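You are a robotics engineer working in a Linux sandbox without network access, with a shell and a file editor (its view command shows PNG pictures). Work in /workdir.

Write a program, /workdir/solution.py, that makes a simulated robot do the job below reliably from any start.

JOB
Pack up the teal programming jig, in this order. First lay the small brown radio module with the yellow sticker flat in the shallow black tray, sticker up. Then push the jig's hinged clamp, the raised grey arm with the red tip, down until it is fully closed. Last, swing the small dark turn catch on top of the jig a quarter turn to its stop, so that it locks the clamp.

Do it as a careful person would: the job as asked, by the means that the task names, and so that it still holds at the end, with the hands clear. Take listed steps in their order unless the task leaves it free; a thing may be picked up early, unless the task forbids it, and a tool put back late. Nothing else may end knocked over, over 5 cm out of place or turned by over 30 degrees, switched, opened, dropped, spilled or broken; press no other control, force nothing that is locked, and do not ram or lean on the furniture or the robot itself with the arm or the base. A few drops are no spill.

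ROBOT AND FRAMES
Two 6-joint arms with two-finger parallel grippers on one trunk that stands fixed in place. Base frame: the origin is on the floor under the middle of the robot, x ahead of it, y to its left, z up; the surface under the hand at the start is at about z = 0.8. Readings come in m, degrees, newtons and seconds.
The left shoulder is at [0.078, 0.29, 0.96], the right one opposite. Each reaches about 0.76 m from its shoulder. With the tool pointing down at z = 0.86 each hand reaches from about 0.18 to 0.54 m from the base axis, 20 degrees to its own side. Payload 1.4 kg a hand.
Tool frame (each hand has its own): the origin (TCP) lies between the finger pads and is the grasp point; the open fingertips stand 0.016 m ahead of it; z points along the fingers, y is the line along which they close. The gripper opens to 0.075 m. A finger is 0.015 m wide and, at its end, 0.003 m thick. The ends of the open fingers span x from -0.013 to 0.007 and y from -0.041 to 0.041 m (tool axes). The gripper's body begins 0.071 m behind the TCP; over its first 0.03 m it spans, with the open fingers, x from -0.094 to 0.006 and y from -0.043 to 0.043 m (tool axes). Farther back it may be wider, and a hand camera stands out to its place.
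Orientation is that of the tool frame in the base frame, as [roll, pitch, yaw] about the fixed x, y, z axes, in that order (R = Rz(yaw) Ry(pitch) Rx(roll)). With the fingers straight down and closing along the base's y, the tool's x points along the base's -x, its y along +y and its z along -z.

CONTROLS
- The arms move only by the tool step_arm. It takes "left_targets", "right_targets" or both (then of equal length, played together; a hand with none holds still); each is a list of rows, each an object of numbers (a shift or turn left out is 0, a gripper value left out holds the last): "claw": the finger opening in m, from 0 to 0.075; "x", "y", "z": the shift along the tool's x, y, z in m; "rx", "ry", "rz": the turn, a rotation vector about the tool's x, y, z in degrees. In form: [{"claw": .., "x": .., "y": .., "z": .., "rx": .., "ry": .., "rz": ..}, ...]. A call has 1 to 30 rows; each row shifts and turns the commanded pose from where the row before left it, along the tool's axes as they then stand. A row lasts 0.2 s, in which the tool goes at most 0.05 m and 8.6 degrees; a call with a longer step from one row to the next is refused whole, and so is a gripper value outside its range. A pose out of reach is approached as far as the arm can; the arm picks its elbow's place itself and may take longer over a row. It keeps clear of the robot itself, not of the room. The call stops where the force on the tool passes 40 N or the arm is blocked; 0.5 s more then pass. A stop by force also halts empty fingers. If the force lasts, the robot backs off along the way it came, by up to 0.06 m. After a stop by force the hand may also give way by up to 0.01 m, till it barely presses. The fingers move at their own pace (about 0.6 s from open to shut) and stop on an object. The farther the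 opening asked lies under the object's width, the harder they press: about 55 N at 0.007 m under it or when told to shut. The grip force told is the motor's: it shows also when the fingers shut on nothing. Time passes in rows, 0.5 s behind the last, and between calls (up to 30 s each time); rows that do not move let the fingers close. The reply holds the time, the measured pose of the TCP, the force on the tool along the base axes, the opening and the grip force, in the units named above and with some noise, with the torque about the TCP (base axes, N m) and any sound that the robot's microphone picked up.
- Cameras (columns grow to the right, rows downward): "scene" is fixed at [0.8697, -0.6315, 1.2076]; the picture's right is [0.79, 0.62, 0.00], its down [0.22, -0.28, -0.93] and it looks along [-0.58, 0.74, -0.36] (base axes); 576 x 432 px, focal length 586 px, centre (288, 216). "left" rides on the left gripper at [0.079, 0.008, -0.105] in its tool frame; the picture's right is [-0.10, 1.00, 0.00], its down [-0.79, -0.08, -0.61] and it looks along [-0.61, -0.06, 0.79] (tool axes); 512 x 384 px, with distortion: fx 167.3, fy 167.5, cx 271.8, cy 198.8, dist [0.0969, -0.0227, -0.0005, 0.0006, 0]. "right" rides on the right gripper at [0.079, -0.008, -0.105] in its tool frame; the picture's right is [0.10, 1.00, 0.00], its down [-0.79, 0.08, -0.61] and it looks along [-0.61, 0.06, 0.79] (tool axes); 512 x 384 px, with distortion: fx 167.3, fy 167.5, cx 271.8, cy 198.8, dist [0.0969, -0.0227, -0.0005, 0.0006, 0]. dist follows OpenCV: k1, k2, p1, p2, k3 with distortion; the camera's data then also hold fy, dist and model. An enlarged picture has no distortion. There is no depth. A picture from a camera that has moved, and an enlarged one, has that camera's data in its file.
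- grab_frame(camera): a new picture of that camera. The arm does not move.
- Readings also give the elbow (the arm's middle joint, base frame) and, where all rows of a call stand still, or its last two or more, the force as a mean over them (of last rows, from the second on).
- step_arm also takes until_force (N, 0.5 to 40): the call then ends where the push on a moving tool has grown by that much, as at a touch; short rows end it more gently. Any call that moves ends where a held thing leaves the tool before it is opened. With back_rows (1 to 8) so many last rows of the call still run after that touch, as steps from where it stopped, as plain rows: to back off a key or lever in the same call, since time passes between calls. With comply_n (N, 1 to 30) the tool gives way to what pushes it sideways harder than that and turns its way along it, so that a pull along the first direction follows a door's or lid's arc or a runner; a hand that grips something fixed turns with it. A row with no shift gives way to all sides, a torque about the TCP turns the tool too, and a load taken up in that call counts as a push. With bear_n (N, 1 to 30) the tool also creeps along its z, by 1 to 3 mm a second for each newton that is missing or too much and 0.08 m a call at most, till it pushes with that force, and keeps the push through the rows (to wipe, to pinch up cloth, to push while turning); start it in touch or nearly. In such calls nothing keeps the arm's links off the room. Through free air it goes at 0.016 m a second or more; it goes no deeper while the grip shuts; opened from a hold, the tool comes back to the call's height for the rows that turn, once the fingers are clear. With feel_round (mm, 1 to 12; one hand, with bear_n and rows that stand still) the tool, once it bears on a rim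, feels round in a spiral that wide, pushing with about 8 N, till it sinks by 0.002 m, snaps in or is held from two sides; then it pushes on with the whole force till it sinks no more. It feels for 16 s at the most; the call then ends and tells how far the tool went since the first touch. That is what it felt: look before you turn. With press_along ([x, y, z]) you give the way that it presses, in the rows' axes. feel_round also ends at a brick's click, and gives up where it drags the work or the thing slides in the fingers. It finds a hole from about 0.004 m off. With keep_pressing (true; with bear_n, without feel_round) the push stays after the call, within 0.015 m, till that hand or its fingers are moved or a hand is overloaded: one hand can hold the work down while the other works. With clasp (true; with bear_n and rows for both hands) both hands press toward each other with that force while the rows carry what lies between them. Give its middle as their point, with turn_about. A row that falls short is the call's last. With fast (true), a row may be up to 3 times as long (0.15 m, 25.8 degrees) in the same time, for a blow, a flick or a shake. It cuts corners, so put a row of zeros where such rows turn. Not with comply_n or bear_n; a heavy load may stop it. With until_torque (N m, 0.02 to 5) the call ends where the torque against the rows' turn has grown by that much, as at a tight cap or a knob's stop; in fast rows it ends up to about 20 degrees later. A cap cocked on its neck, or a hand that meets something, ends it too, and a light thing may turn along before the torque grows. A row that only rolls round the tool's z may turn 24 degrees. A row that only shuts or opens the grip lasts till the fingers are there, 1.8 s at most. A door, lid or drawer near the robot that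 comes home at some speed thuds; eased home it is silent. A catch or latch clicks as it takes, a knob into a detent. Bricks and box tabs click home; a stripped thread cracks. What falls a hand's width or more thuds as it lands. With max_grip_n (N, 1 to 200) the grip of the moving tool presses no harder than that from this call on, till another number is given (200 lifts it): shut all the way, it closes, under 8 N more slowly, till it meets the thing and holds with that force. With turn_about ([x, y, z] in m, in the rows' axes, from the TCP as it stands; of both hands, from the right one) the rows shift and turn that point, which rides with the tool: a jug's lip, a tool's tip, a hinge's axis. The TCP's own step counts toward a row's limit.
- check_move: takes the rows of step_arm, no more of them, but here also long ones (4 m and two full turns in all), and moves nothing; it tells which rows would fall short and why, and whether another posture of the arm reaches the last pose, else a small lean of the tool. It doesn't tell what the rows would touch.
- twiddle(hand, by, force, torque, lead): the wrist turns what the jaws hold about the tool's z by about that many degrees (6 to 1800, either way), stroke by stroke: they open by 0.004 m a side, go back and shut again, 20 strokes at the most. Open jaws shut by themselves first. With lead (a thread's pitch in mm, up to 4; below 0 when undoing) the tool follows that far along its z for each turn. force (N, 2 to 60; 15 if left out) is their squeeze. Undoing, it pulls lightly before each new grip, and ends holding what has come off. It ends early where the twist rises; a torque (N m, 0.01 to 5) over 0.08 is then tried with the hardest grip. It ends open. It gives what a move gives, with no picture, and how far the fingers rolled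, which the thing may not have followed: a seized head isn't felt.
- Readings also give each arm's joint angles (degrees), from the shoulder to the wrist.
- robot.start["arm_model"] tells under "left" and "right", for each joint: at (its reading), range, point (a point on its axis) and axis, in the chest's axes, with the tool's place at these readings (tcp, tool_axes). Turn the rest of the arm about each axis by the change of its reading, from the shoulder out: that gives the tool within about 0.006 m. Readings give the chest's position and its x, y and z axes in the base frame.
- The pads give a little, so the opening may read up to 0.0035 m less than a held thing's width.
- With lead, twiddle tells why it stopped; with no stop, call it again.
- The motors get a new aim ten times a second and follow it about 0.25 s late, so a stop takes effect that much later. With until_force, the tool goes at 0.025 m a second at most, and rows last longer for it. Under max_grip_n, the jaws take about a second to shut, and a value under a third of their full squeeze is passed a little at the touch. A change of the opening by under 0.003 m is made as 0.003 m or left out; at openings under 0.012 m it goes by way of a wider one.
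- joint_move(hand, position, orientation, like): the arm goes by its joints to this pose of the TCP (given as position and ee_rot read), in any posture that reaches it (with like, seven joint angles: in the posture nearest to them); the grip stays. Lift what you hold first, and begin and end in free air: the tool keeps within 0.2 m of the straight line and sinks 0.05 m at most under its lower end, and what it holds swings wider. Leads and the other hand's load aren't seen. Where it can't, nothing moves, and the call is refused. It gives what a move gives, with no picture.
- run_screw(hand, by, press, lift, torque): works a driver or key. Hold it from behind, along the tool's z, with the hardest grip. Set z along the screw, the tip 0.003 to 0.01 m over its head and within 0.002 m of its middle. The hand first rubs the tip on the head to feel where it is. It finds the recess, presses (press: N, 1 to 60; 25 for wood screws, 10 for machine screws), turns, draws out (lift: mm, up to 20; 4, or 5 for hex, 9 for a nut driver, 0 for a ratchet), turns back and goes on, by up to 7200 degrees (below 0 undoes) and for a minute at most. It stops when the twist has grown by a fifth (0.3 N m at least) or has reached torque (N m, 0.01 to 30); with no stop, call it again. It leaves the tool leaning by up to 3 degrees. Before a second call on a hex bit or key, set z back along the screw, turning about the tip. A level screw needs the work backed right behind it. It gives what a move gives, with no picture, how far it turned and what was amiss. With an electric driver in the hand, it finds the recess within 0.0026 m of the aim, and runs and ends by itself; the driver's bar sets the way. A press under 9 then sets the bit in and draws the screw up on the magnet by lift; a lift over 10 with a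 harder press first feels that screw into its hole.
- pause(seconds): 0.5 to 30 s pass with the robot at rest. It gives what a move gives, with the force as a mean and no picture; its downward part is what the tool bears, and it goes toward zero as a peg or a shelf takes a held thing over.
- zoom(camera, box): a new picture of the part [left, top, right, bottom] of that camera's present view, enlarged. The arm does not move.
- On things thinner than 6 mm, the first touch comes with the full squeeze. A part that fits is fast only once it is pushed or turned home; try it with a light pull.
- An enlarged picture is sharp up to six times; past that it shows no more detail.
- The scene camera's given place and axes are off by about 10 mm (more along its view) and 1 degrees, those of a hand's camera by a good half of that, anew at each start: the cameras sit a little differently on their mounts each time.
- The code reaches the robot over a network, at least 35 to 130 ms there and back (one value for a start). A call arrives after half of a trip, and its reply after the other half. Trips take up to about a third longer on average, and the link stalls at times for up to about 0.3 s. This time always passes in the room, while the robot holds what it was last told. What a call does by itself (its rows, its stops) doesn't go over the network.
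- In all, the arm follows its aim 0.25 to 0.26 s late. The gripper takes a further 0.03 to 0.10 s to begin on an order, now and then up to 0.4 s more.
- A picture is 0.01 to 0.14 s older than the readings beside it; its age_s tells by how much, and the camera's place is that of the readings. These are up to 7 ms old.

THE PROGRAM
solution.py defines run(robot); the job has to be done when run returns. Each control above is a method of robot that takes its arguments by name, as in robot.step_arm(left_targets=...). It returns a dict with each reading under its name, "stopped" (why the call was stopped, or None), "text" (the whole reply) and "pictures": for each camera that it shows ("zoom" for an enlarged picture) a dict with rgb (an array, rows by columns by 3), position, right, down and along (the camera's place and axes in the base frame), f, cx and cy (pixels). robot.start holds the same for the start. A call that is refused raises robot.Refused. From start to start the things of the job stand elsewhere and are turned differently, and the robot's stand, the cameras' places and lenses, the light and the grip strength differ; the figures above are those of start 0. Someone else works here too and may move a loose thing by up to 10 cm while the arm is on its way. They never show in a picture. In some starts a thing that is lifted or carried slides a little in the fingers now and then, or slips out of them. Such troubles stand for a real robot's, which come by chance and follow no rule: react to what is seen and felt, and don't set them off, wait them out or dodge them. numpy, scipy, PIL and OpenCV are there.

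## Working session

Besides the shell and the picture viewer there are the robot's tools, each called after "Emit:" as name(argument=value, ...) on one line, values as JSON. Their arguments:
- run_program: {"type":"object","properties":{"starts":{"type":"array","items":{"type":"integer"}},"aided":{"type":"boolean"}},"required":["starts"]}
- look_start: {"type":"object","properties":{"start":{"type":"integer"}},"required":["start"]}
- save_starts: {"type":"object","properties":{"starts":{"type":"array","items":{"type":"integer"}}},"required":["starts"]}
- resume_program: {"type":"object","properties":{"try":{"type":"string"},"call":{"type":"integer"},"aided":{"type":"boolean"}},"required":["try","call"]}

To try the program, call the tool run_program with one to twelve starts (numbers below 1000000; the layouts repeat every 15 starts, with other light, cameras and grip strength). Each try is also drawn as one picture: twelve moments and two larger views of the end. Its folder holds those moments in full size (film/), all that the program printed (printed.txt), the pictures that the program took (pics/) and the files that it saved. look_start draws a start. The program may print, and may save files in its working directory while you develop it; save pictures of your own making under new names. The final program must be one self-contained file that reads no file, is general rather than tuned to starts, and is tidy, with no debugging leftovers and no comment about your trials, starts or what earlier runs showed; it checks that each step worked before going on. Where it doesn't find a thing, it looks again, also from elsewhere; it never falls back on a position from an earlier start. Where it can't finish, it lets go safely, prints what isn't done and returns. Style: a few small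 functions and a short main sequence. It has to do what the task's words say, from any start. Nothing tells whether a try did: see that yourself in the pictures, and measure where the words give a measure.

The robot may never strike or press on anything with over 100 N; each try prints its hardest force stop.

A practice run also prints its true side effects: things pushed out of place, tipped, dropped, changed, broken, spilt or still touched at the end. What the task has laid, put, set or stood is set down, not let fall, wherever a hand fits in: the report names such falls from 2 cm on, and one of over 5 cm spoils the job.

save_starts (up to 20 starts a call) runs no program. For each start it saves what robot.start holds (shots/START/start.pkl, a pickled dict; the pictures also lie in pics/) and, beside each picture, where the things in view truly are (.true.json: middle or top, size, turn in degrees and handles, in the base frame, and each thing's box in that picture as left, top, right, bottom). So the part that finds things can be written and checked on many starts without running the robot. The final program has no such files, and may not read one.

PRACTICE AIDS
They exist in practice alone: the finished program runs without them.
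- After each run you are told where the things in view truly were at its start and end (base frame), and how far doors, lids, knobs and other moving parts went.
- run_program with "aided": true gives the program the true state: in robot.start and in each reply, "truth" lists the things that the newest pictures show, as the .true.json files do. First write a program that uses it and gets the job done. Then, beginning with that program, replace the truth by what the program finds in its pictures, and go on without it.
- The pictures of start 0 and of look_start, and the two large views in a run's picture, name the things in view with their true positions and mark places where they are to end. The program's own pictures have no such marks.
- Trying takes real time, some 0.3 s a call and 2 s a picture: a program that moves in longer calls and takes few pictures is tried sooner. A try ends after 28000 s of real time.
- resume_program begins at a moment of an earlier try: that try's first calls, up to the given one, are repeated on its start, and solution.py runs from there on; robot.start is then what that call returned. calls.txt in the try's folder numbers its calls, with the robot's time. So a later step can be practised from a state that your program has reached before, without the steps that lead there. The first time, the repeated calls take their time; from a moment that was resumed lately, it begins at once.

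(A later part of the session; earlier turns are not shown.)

```bash
cd /workdir/dev; wc -l *.py; cat p1_core.py
```

```text
   37 a2.py
   43 ba.py
   70 ba2.py
   36 base.py
   33 devtail.py
   27 e1.py
   26 e2.py
   25 e3.py
   24 e4.py
   51 fing.py
   39 kin.py
  313 p1_core.py
  170 p2_jig.py
   12 rect.py
   13 sheet.py
   11 t1.py
    5 t2.py
   95 vis.py
   11 vs.py
 1041 total
"""Pack up the programming jig: module into the tray, clamp down, catch turned."""
import itertools

import cv2
import numpy as np
from scipy.ndimage import gaussian_filter1d, map_coordinates
from scipy.optimize import least_squares
from scipy.spatial.transform import Rotation

MM = 0.001
TABLE_Z = 0.8
OPEN = 0.075
inv = np.linalg.inv


class Trouble(Exception):
    """A step cannot be done."""


# ---------------------------------------------------------------- geometry

def frame(turn=(0, 0, 0), at=(0, 0, 0)):
    """Pose from a rotation vector in degrees (or a matrix) and a position."""
    pose = np.eye(4)
    pose[:3, :3] = turn if np.ndim(turn) == 2 else cv2.Rodrigues(np.radians(np.array(turn, float)))[0]
    pose[:3, 3] = at
    return pose


def apply(pose, points):
    return np.asarray(points) @ pose[:3, :3].T + pose[:3, 3]


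def turn_of(pose):
    return Rotation.from_matrix(pose[:3, :3]).as_rotvec(degrees=True)


def yaw_of(pose):
    return np.degrees(np.arctan2(pose[1, 0], pose[0, 0]))


def gap(a, b):
    return np.linalg.norm(a[:3, 3] - b[:3, 3])


def hand_pose(at, heading=0, tilt=0):
    """Fingertips at a point, pointing down, then leaned forward and swung to a heading."""
    return frame((0, 0, heading), at) @ frame((0, 180 - tilt, 0))


def raised(pose, height):
    return frame(at=(0, 0, height)) @ pose


# ---------------------------------------------------------------- arm

class Arm:
    """One arm. Its poses are those of the point midway between the fingertips."""

    JOINTS = [0, 1, 3, 4, 5, 6]
    PLAY = np.array([0.22, 0.72, 0.42, 0.2, 0.15, 0.25])  # degrees by which friction holds a joint back
    TIP = frame(at=(0, 0, 0.016))

    def __init__(self, robot, side):
        self.robot, self.side = robot, side
        self.sign = 1 if side == "left" else -1
        model, chest = robot.start["arm_model"][side], np.array(robot.start["chest position"])
        self.zero, self.range, points, axes = (
            np.array(model[key])[self.JOINTS] for key in ("at", "range", "point", "axis"))
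        self.range[2, 0] = 20  # keeps the elbow from stretching straight
        self.points, self.axes = points + chest, axes / np.linalg.norm(axes, axis=1)[:, None]
        self.home = frame(np.array(model["tool_axes"]).T, model["tcp"] + chest) @ self.TIP
        self.home = frame(turn_of(self.home), self.home[:3, 3])
        self.lens = robot.start["pictures"][side]
        self.mount = np.eye(4)
        self.q, self.slack, self.bias = self.zero.copy(), np.zeros(6), np.zeros(6)
        self.read(robot.start)
        self.command = self.pose

    def read(self, reply):
        turn = Rotation.from_euler("xyz", reply[self.side + "_ee_rot"], degrees=True).as_matrix()
        self.pose = frame(turn, reply[self.side + "_position"]) @ self.TIP
        self.width = reply[self.side + "_grip_width"]
        self.force = np.array(reply[self.side + "_wrist_force"])

    def forward(self, q):
        """Fingertip pose and Jacobian at these joint angles."""
        link, axes, points = np.eye(4), [], []
        for axis, point, angle in zip(self.axes, self.points, q - self.zero):
            axes.append(link[:3, :3] @ axis)
            points.append(apply(link, point))
            step = frame(axis * angle)
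            step[:3, 3] = point - step[:3, :3] @ point
            link = link @ step
        pose = link @ self.home
        return pose, np.vstack([np.radians(np.cross(axes, pose[:3, 3] - points)).T / MM, np.transpose(axes)])

    def solve(self, goal, seed=None, margin=1.5):
        """Joint angles for a pose, or None if it is out of reach."""
        q = self.q if seed is None else seed
        for _ in range(25):
            pose, jacobian = self.forward(q)
            error = np.r_[(goal[:3, 3] - pose[:3, 3]) / MM, turn_of(goal @ inv(pose))]
            if np.abs(error).max() < 0.02:
                return q
            step = np.linalg.lstsq(jacobian, error, rcond=1e-3)[0]
            q = np.clip(q + step / max(1, np.abs(step).max() / 30), *(self.range + [margin, -margin]).T)
        return None

    def reaches(self, goals, margin=5):
        """Whether all these poses can be reached, with something to spare."""
        return all(self.solve(goal, self.zero, margin) is not None for goal in goals)

    def play(self, path, claw=None, **options):
        """Follow a path of joint angles, leading each joint by its friction."""
        rows = []
        for q in path:
            self.slack = np.clip(self.slack + 8 * (q - self.q), -self.PLAY, self.PLAY)
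            self.q, command = q, self.forward(q + self.slack + self.bias)[0]
            step = self.TIP @ inv(self.command) @ command @ inv(self.TIP)
            rows.append(dict(zip(("x", "y", "z", "rx", "ry", "rz"), np.r_[step[:3, 3], turn_of(step)].tolist())))
            self.command = command
        if claw is not None:
            rows[0]["claw"] = float(claw)
        for first in range(0, len(rows), 30):
            if not self.send(rows[first:first + 30], **options):
                return False
        return True

    def send(self, rows, **options):
        reply = self.robot.step_arm(**{self.side + "_targets": rows}, **options)
        self.read(reply)
        if reply["stopped"] or "out of reach" in reply["text"]:
            self.q = np.array(reply[self.side + "_joint angles"])[self.JOINTS]
            self.command, self.slack, self.bias = self.pose, np.zeros(6), np.zeros(6)
            return False
        return True

    def swing(self, goal, claw=None):
        """Go through free air to a pose, all joints together."""
        q = self.solve(goal, self.zero)
        if q is None:
            raise Trouble("a pose is out of reach")
        count = int(np.abs(q - self.q).sum() / 6 + gap(goal, self.pose) / 0.06) + 1
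        return self.play(np.linspace(self.q, q, count + 1)[1:], claw)

    def glide(self, *goals, step=0.01, claw=None, **options):
        """Go in straight lines through these poses, by about step metres a row."""
        path, start = [self.q], self.forward(self.q)[0]
        for goal in goals:
            turn, shift = turn_of(goal @ inv(start)), goal[:3, 3] - start[:3, 3]
            count = int(max(np.linalg.norm(shift) / step, np.linalg.norm(turn) / 4)) + 1
            for part in np.linspace(0, 1, count + 1)[1:]:
                path.append(self.solve(frame(frame(turn * part)[:3, :3] @ start[:3, :3], start[:3, 3] + shift * part),
                                       path[-1]))
                if path[-1] is None:
                    raise Trouble("a pose is out of reach")
            start = goal
        return self.play(path[1:], claw, **options)

    def settle(self, within=0.0008):
        """In free air, work off what friction has left of the last move."""
        wanted = self.q
        for _ in range(3):
            q = self.solve(self.pose, wanted, -5)
            if q is None or gap(self.pose, self.forward(wanted)[0]) < within:
                return
            lead = wanted + self.slack + self.bias - q
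            self.bias = np.clip(np.clip(self.bias, lead - self.PLAY, lead + self.PLAY), -1, 1)
            self.q, self.slack = q, np.clip(lead - self.bias, -self.PLAY, self.PLAY)
            if not self.play([wanted]):
                return

    def grip(self, width, force=200):
        self.send([{"claw": float(width)}], max_grip_n=force)

    def look(self, point, power):
        """Enlarged hand picture around a point, with the camera's place corrected."""
        nominal = camera_of(self.lens)
        placed = self.pose @ inv(self.home) @ nominal
        view = zoom(self.robot, self.side, dict(self.lens, camera=placed), point, power)
        view["camera"] = self.pose @ self.mount @ inv(self.pose) @ view["camera"]
        return view


# ---------------------------------------------------------------- pictures

def camera_of(picture):
    axes = np.array([picture["right"], picture["down"], picture["along"]]).T
    return frame(Rotation.from_matrix(axes).as_matrix(), picture["position"])


def project(view, points):
    local = apply(inv(view["camera"]), points)
    return local[..., :2] / np.maximum(local[..., 2:], 0.01) * view["f"] + [view["cx"] - 0.5, view["cy"] - 0.5]


def rays(view, pixels):
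    flat = (np.asarray(pixels) - [view["cx"] - 0.5, view["cy"] - 0.5]) / view["f"]
    ahead = np.concatenate([flat, np.ones_like(flat[..., :1])], -1) @ view["camera"][:3, :3].T
    return ahead / np.linalg.norm(ahead, axis=-1, keepdims=True)


def zoom(robot, camera, view, point, power):
    size = np.array(view["rgb"].shape[1::-1])
    half = size / 2 / power
    middle = np.clip(project(view, point), half, size - half)
    box = np.r_[middle - half, middle + half].round().astype(int).tolist()
    picture = robot.zoom(camera=camera, box=box)["pictures"]["zoom"]
    return dict(picture, camera=camera_of(picture))


def tones(rgb):
    """Maps in which things of one colour stand out."""
    r, g, b = cv2.GaussianBlur(rgb.astype(np.float32), (0, 0), 0.7).transpose(2, 0, 1)
    grey = (r + g + b) / 3
    return dict(blue=b - r, green=g - (r + b) / 2, red=r - g, yellow=(r + g) / 2 - b, teal=(g + b) / 2 - r,
                light=grey, dark=-50 * np.log(grey + 10))


def block(tone, middle, size, rounding=0, pose=np.eye(4)):
    """A part of a model: a rounded box (given in mm) that stands out in one tone."""
    corners = np.array(list(itertools.product((-0.5, 0.5), repeat=3))) * (np.array(size) - 2 * rounding)
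    return dict(tone=tone, points=apply(pose, (corners + middle) * MM), rounding=rounding * MM)


def outline(view, pose, part):
    """Points along a part's outline as seen, with outward normals and its rounding in pixels."""
    corners = part["points"]
    pixels = project(view, apply(pose, corners))
    order = part.get("order")
    if order is None:
        order = cv2.convexHull(pixels.astype(np.float32), returnPoints=False)[:, 0]
        order = np.r_[order, order[0]]
    points, normals = [np.zeros((0, 3))], [np.zeros((0, 2))]
    for a, b in zip(order, order[1:]):
        du, dv = pixels[b] - pixels[a]
        length = np.hypot(du, dv)
        if 3 < length < 2000:
            along = np.linspace(0.12, 0.88, max(int(length / 5), 2))[:, None]
            points.append(corners[a] + along * (corners[b] - corners[a]))
            normals.append(np.tile([dv / length, -du / length], (len(along), 1)))
    points = np.vstack(points)
    depth = apply(inv(view["camera"]) @ pose, points)[:, 2]
    return points, np.vstack(normals), part["rounding"] * view["f"] / depth


def drops(image, pixels, normals, reach):
    """Where along each normal the image falls most steeply, and how steeply."""
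    offsets = np.arange(-reach - 2, reach + 2.01, 0.25)
    probes = pixels[:, None] + offsets[None, :, None] * normals[:, None]
    profile = map_coordinates(image, [probes[..., 1], probes[..., 0]], order=1, cval=np.nan)
    slope = np.nan_to_num(-4 * gaussian_filter1d(profile, 2.5, axis=1, order=1))[:, 8:-8]
    best = slope.argmax(1)
    return offsets[best + 8], slope.max(1) * (best > 0) * (best < slope.shape[1] - 1)


def match_edges(view, pose, parts, reach):
    """Model points, their normals and the places (along these) of the edges found near them."""
    if "tones" not in view:
        view["tones"] = tones(view["rgb"])
    found, sought = [], 0
    for part in parts:
        points, normals, rounding = outline(view, pose, part)
        pixels = project(view, apply(pose, points))
        offset, slope = drops(view["tones"][part["tone"]], pixels + rounding[:, None] * normals, normals, reach)
        clear = slope > max(1.5, 0.25 * np.percentile(np.r_[slope, 0], 80))
        found.append((points[clear], normals[clear], ((pixels * normals).sum(1) + offset)[clear]))
        sought += len(points)
    return *(np.concatenate(column) for column in zip(*found)), max(sought, 1)


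def fit(view, pose, parts, reaches=(12, 8, 5, 3, 2), stiff=(0.1, 0.1, 0.1, 0.02, 0.02, 0.02)):
    """Lay a model on the picture's edges. Gives its pose and the share of its outline that was met."""
    change, share = np.zeros(6), 0

    def moved(x):
        return pose @ frame(x[:3], x[3:] * MM)

    for reach in reaches:
        points, normals, places, sought = match_edges(view, moved(change), parts, reach)
        if len(points) < 8:
            return pose, 0

        def misses(x):
            return (project(view, apply(moved(x), points)) * normals).sum(1) - places

        for _ in range(3):
            weight = 1 / np.hypot(1, misses(change) / max(reach / 4, 0.5))
            change = least_squares(lambda x: np.r_[misses(x) * weight, x * stiff], change, method="lm").x
        share = (np.abs(misses(change)) < 1.2).sum() / sought
    return moved(change), share


# ---------------------------------------------------------------- the hand camera's place

FINGER = np.array([[-26.4, 0, -28], [-5.9, 0, 0], [6.5, 0, 0], [6.5, 2.9, 0], [6.5, 6.8, -24], [6.5, 14.8, -44]]) * MM


def calibrate(arm):
    """Find where the hand camera truly sits, from the outline of the open fingers against the room."""
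    for heading in (10, -15, 35):
        arm.swing(hand_pose((0.42, 0.27 * arm.sign, 1.04), heading * arm.sign, 70), OPEN)
        arm.mount = np.eye(4)
        view = arm.look(apply(arm.pose, (0, 0, -0.012)), 3)
        finger = FINGER + (0, arm.width / 2, 0)
        parts = [dict(tone="dark", points=finger, rounding=0, order=range(6)),
                 dict(tone="dark", points=finger * (1, -1, 1), rounding=0, order=range(5, -1, -1))]
        seen, share = fit(view, arm.pose, parts, (40, 30, 20, 12, 8, 5, 3, 3), (5, 5, 5, 0.05, 0.05, 0.05))
        if share > 0.6:
            arm.mount = inv(seen) @ arm.pose
            return
    raise Trouble(f"the {arm.side} camera does not show its fingers clearly")
```

```bash
cd /workdir/dev; cat p2_jig.py; cat devtail.py; cat e3.py; cat e4.py; cat vs.py; cat ../tab.py
```

```text
# ---------------------------------------------------------------- finding things

def top_view(view, height, middle, half, pitch):
    """The picture laid out on a level plane, and the place (x, y) of each of its pixels."""
    xs, ys = (np.arange(m - h, m + h, pitch) for m, h in zip(middle, half))
    places = np.stack(np.meshgrid(xs, ys, [height], indexing="ij"), -1)[:, :, 0]
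    pixels = project(view, places).astype(np.float32)
    return cv2.remap(view["rgb"], pixels, None, cv2.INTER_LINEAR), places


def on_level(view, pixels, height):
    """Where the lines of sight through these pixels meet a level plane."""
    eye, ahead = view["camera"][:3, 3], rays(view, pixels)
    return eye + ahead * (height - eye[2]) / np.minimum(ahead[..., 2:], -0.01)


def patches(view, mask, height, least, most):
    """Middles of the mask's patches that, lying at this height, cover least to most square mm."""
    found = []
    for contour in cv2.findContours(mask.astype(np.uint8), cv2.RETR_EXTERNAL, cv2.CHAIN_APPROX_SIMPLE)[0]:
        corners = (contour + [[-0.5, -0.5], [-0.5, 0.5], [0.5, -0.5], [0.5, 0.5]]).reshape(-1, 2)
        shape = cv2.moments(cv2.convexHull((on_level(view, corners, height)[:, :2] / MM).astype(np.float32)))
        if least < shape["m00"] < most:
            found.append(np.array([shape["m10"] / shape["m00"] * MM, shape["m01"] / shape["m00"] * MM, height]))
    return found


def channels(view):
    return cv2.GaussianBlur(view["rgb"].astype(np.float32), (0, 0), 0.6).transpose(2, 0, 1)


def contrast(view, pose, parts):
    """How sharply the picture changes, on average, across a model's outline."""
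    if "tones" not in view:
        view["tones"] = tones(view["rgb"])
    steps = []
    for part in parts:
        points, normals, rounding = outline(view, pose, part)
        pixels = project(view, apply(pose, points)) + rounding[:, None] * normals
        inside, outside = (map_coordinates(view["tones"][part["tone"]], (pixels + side * normals).T[::-1], order=1)
                           for side in (-1.5, 1.5))
        steps.append(np.tanh((inside - outside) / 30))
    return np.r_[np.concatenate(steps), 0].mean()


# ---------------------------------------------------------------- the jig
# Its frame: on the table under its middle, x from the display toward the clamp's hinge, z up.

DISPLAY, KEY = np.array([-36, 28, 28.5]), np.array([-36, -48, 30])
JIG = [block("blue", DISPLAY, (16, 72, 0)), block("green", KEY, (16, 24, 4), 1),
       block("light", (-55, -40, 18.5), (0, 28, 10)), block("teal", (0, 0, 15), (110, 150, 26), 2)]
RED_TIP = np.array([-59.4, 0, 9])
CLAMP = [block("red", RED_TIP, (12, 22, 14), 2)]
WING = [block("dark", (0, 0, 0), (22, 4, 12), 1)]


def clamp_pose(angle):
    return frame((0, angle, 0), np.array([42, 34, 42]) * MM)


def catch_pose(angle):
    """The middle of the catch's wing, with x along the catch's arm."""
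    return frame((0, 0, angle - 90), np.array([-4, 62, 57]) * MM)


def jig_guesses(view):
    """Rough poses of the jig, from a blue display with a green key beside it."""
    r, g, b = channels(view)
    height, eye = TABLE_Z + DISPLAY[2] * MM, view["camera"][:3, 3]
    displays = patches(view, (b > 1.45 * g) & (b > 1.7 * r) & (b > 50), height, 500, 3500)
    keys = patches(view, (g > 1.15 * r) & (g > 1.2 * b) & (g > 90), height, 150, 1800)
    guesses = []
    for display, key in itertools.product(displays, keys):
        scale = np.linalg.norm(DISPLAY - KEY) * MM / np.linalg.norm(display - key)
        if 0.65 < scale < 1.5:
            yaw = np.degrees(np.arctan2(key[0] - display[0], display[1] - key[1]))
            guesses.append(frame((0, 0, yaw), eye + (display - eye) * scale) @ frame(at=-DISPLAY * MM))
    return guesses


def best_fit(view, guesses, parts, least, **options):
    fits = [fit(view, guess, parts, **options) for guess in guesses]
    pose, share = max(fits, key=lambda f: f[1], default=(None, 0))
    print("   share", round(share, 2), len(guesses))
    return pose if share > least else None


def least_tilt(arm, jig, point, heading, start):
    """The smallest tilt, from start on, at which the hand reaches a point of the jig with ease."""
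    for tilt in range(start, 80, 3):
        if arm.reaches([jig @ hand_pose(point, heading, tilt)], margin=8):
            return tilt
    raise Trouble("the jig is out of reach")


def inspect_jig(arm, jig):
    """From just above it: the jig's pose, and the angles of its clamp and its catch."""
    for heading, spot in ((-10, (-45, 45, 100)), (-25, (-55, 70, 110)), (5, (-60, 20, 110))):
        spot = np.array(spot) * MM
        arm.glide(jig @ hand_pose(spot, heading, least_tilt(arm, jig, spot, heading, 35)), step=0.025, claw=OPEN)
        view = arm.look(apply(jig, (-0.01, 0.01, 0.03)), 1.7)
        seen = best_fit(view, [jig] + jig_guesses(view), JIG, 0.5)
        if seen is not None:
            close = arm.look(apply(seen, (0.01, 0.045, 0.068)), 3)
            clamp = max(range(-4, 106), key=lambda angle: contrast(close, seen @ clamp_pose(angle), CLAMP))
            catch = max(range(-6, 91), key=lambda angle: contrast(close, seen @ catch_pose(angle), WING))
            return seen, clamp if clamp < 92 else 105, catch
    raise Trouble("the jig is not to be seen")


def back_off(pose, distance):
    return pose @ frame(at=(0, 0, -distance))


def push_clamp(arm, jig, angle):
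    """Lay the flat side of the shut fingers over the clamp's tip, and draw it over and down."""
    def touch(at, lift):
        edge = apply(clamp_pose(at), (RED_TIP + (-6, 0, 7)) * MM) + (0, 0, lift)
        return jig @ hand_pose(edge, -15, np.interp(at, (0, angle + 1), (42, tilt))) @ frame(at=(-0.0065, 0, 0.009))

    tilt = least_tilt(arm, jig, apply(clamp_pose(angle), RED_TIP * MM) + (0.02, 0, 0.02), -15, 42)
    print("tilt", tilt)
    arm.grip(0)
    arm.glide(back_off(touch(angle, 0.015), 0.03), touch(angle, 0.012), step=0.02)
    arm.settle()
    for at in np.linspace(angle, 0, 8):
        arm.glide(touch(at, -0.01), step=0.005)
        print("push", round(at), arm.force, (arm.pose - touch(at, 0))[:3, 3] / MM)
    for depth in (-15, -20, -30):
        arm.glide(touch(0, depth * MM), step=0.004)
        print("press", arm.force, (arm.pose - touch(0, 0))[:3, 3] / MM)
    arm.glide(touch(0, 0.03))


def twist_catch(arm, jig, angle, to):
    """Take the catch by its wing and turn it as far as the wrist follows."""
    def hold(at):
        return jig @ catch_pose(at) @ hand_pose((0.003, 0, 0.002), 0, tilt)

    tilt = least_tilt(arm, jig, catch_pose(to)[:3, 3], to - 90, 45)
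    arm.glide(back_off(hold(angle), 0.035), step=0.02, claw=0.024)
    arm.glide(hold(angle))
    arm.settle()
    arm.look(arm.pose[:3, 3], 4)
    arm.grip(0, force=12)
    print("pinch", arm.width)
    arm.glide(*map(hold, np.linspace(angle, to, 9)[1:]))
    print("turned", arm.width, arm.force, (arm.pose - hold(to))[:3, 3] / MM)
    arm.look(arm.pose[:3, 3], 4)
    arm.grip(0.02)
    arm.glide(back_off(hold(to), 0.035))


def push_catch(arm, jig):
    """Push the tail of the catch's wing away with the shut fingers, till the catch meets its stop."""
    def touch(ahead):
        spot = catch_pose(0)[:3, 3] + np.array([ahead - 2, 7.5, 1]) * MM
        return jig @ hand_pose(spot, -5, 45) @ frame(at=(0.0059, 0, 0))

    arm.glide(raised(touch(-20), 0.02), step=0.02, claw=0)
    arm.glide(touch(-16))
    arm.settle()
    arm.look(arm.pose[:3, 3], 4)
    for ahead in (-3, 0, 2, 4):
        arm.glide(touch(ahead), step=0.003)
        print("push", arm.force, (arm.pose - touch(0))[:3, 3] / MM)
    arm.look(arm.pose[:3, 3], 4)
    arm.glide(touch(-15), raised(touch(-25), 0.025))


import pickle, traceback
np.set_printoptions(precision=2, suppress=True, linewidth=170)
_run = run
_zoom = zoom
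VIEWS = []
def zoom(*a):
    v = _zoom(*a); v["name"] = a[1]; VIEWS.append(v); return v
def run(robot):
    try:
        _run(robot)
    except Exception:
        print(traceback.format_exc())
    pickle.dump([{k: w for k, w in v.items() if k != "tones"} for v in VIEWS], open("views.pkl", "wb"))

_send = Arm.send
WATCH = []
def send(self, rows, **k):
    ok = _send(self, rows, **k)
    if not ok: print("   !! stopped", self.last_text[-400:].replace("\n", " | "))
    for l in self.last_text.split("\n"):
        if "sound" in l or "hear" in l or "slid" in l or "left the" in l: print("   ~~", l)
    if WATCH:
        sc = self.robot.start["pictures"]["scene"]
        v = _zoom(self.robot, "scene", dict(sc, camera=camera_of(sc)), WATCH[0] if WATCH[0] is not None else self.pose[:3, 3], 5)
        v["name"] = "watch"; VIEWS.append(v)
    return ok
Arm.send = send
_read = Arm.read
def read(self, reply):
    self.last_text = reply["text"]; _read(self, reply)
Arm.read = read


def run(robot):
    arm = Arm(robot, "left")
    calibrate(arm)
    print("mount", arm.mount[:3, 3] / MM, turn_of(arm.mount))
    scene = robot.start["pictures"]["scene"]
    jig = jig_guesses(dict(scene, camera=camera_of(scene)))[0]
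    print(jig[:3, 3] * 1000, yaw_of(jig))
    arm.swing(hand_pose((0.42, 0.1, 0.98), -10, 35))
    view = arm.look(jig[:3, 3], 2)
    jig = best_fit(view, jig_guesses(view), JIG, 0.4)
    def insp():
        j, a, b = inspect_jig(arm, jig)
        print("jig", j[:3, 3] * 1000, turn_of(j), a, b)
        return j, a, b
    jig, clamp, catch = insp()
    WATCH.append(jig[:3,3]+[0.04,0.045,0.07])
    push_clamp(arm, jig, clamp)
    jig, clamp, catch = insp()
    if clamp < 4:
        twist_catch(arm, jig, catch, 30)
        jig, clamp, catch = insp()
        push_catch(arm, jig)
        jig, clamp, catch = insp()


def run(robot):
    arm = Arm(robot, "left")
    calibrate(arm)
    arm.swing(hand_pose((0.42, 0.1, 0.98), -10, 35))
    view = arm.look((0.6, 0.02, 0.8), 2)
    jig = best_fit(view, jig_guesses(view), JIG, 0.4)
    jig, a, b = inspect_jig(arm, jig)
    j0 = jig
    arm.grip(0)
    p = np.array([-35., 70, 70])
    D = []
    steps = [(0,0,0)] + [s for ax in np.eye(3) for s in [ax*3]*3 + [-ax*3]*4 + [ax*3]] + [(1,0,0),(1,0,0),(0,1,0),(0,1,0),(0,0,1),(0,0,1),(0,0,-1),(0,0,-1),(-1,0,0),(0,-1,0), (-10,0,10), (10,0,-10)]
    for s in steps:
        p = p + s
        goal = j0 @ hand_pose(p * MM, -5, 45)
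        arm.glide(goal)
        q = arm.solve(arm.pose)
        view = arm.look(apply(jig, (-0.02, 0.0, 0.03)), 1.7)
        jig, share = fit(view, jig, JIG)
        true = (inv(jig) @ arm.pose)[:3, 3] / MM
        read = (inv(j0) @ arm.pose)[:3, 3] / MM
        print(np.array(s), "q err", q - arm.q, "slack", arm.slack, "read", read - p, "true-read", true - read, turn_of(inv(jig) @ j0), round(share, 2))
import sys,pickle,cv2,numpy as np
run,name,cols,scale=sys.argv[1],sys.argv[2].split(','),int(sys.argv[3]),float(sys.argv[4])
V=[(i,v) for i,v in enumerate(pickle.load(open(f'/workdir/runs/{run}/views.pkl','rb'))) if v['name'] in name]
if len(sys.argv)>5: V=eval('V['+sys.argv[5]+']') if ':' in sys.argv[5] else [v for v in V if v[0] in eval('['+sys.argv[5]+']')]
w,h=int(512*scale),int(384*scale)
ims=[]
for i,v in V:
    im=cv2.resize((255*(v['rgb']/255.)**.8).astype('u1'),(w,h),interpolation=cv2.INTER_AREA); cv2.putText(im,str(i),(3,14),0,.5,(255,255,0)); ims.append(im)
while len(ims)%cols: ims.append(ims[0]*0)
cv2.imwrite('/tmp/a.png',np.vstack([np.hstack(ims[k:k+cols]) for k in range(0,len(ims),cols)])[...,::-1])
print([i for i,v in V])
import json,pickle,numpy as np
for i in range(15):
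    T={}
    for c in ['scene','left','right']:
        for t in json.load(open(f'shots/{i}/pics/000_{c}.true.json'))['things']:
            T.setdefault(t['name'],dict(t,cams=[]))['cams'].append(c[0])
    s=pickle.load(open(f'shots/{i}/start.pkl','rb'))
    print('---',i,s['left_position'],s['right_position'],s['pictures']['scene']['position'],s['pictures']['scene']['along'],s['pictures']['scene']['f'],s['pictures']['left']['f'],s['chest position'])
    for n,t in T.items():
        print('  ',n[-30:],t['centre'],t.get('size',''),t.get('yaw',''),t.get('pivot',''),t.get('axis',''),t.get('handles',''),t.get('now',''),t.get('shut_open',''),''.join(t['cams']))
```

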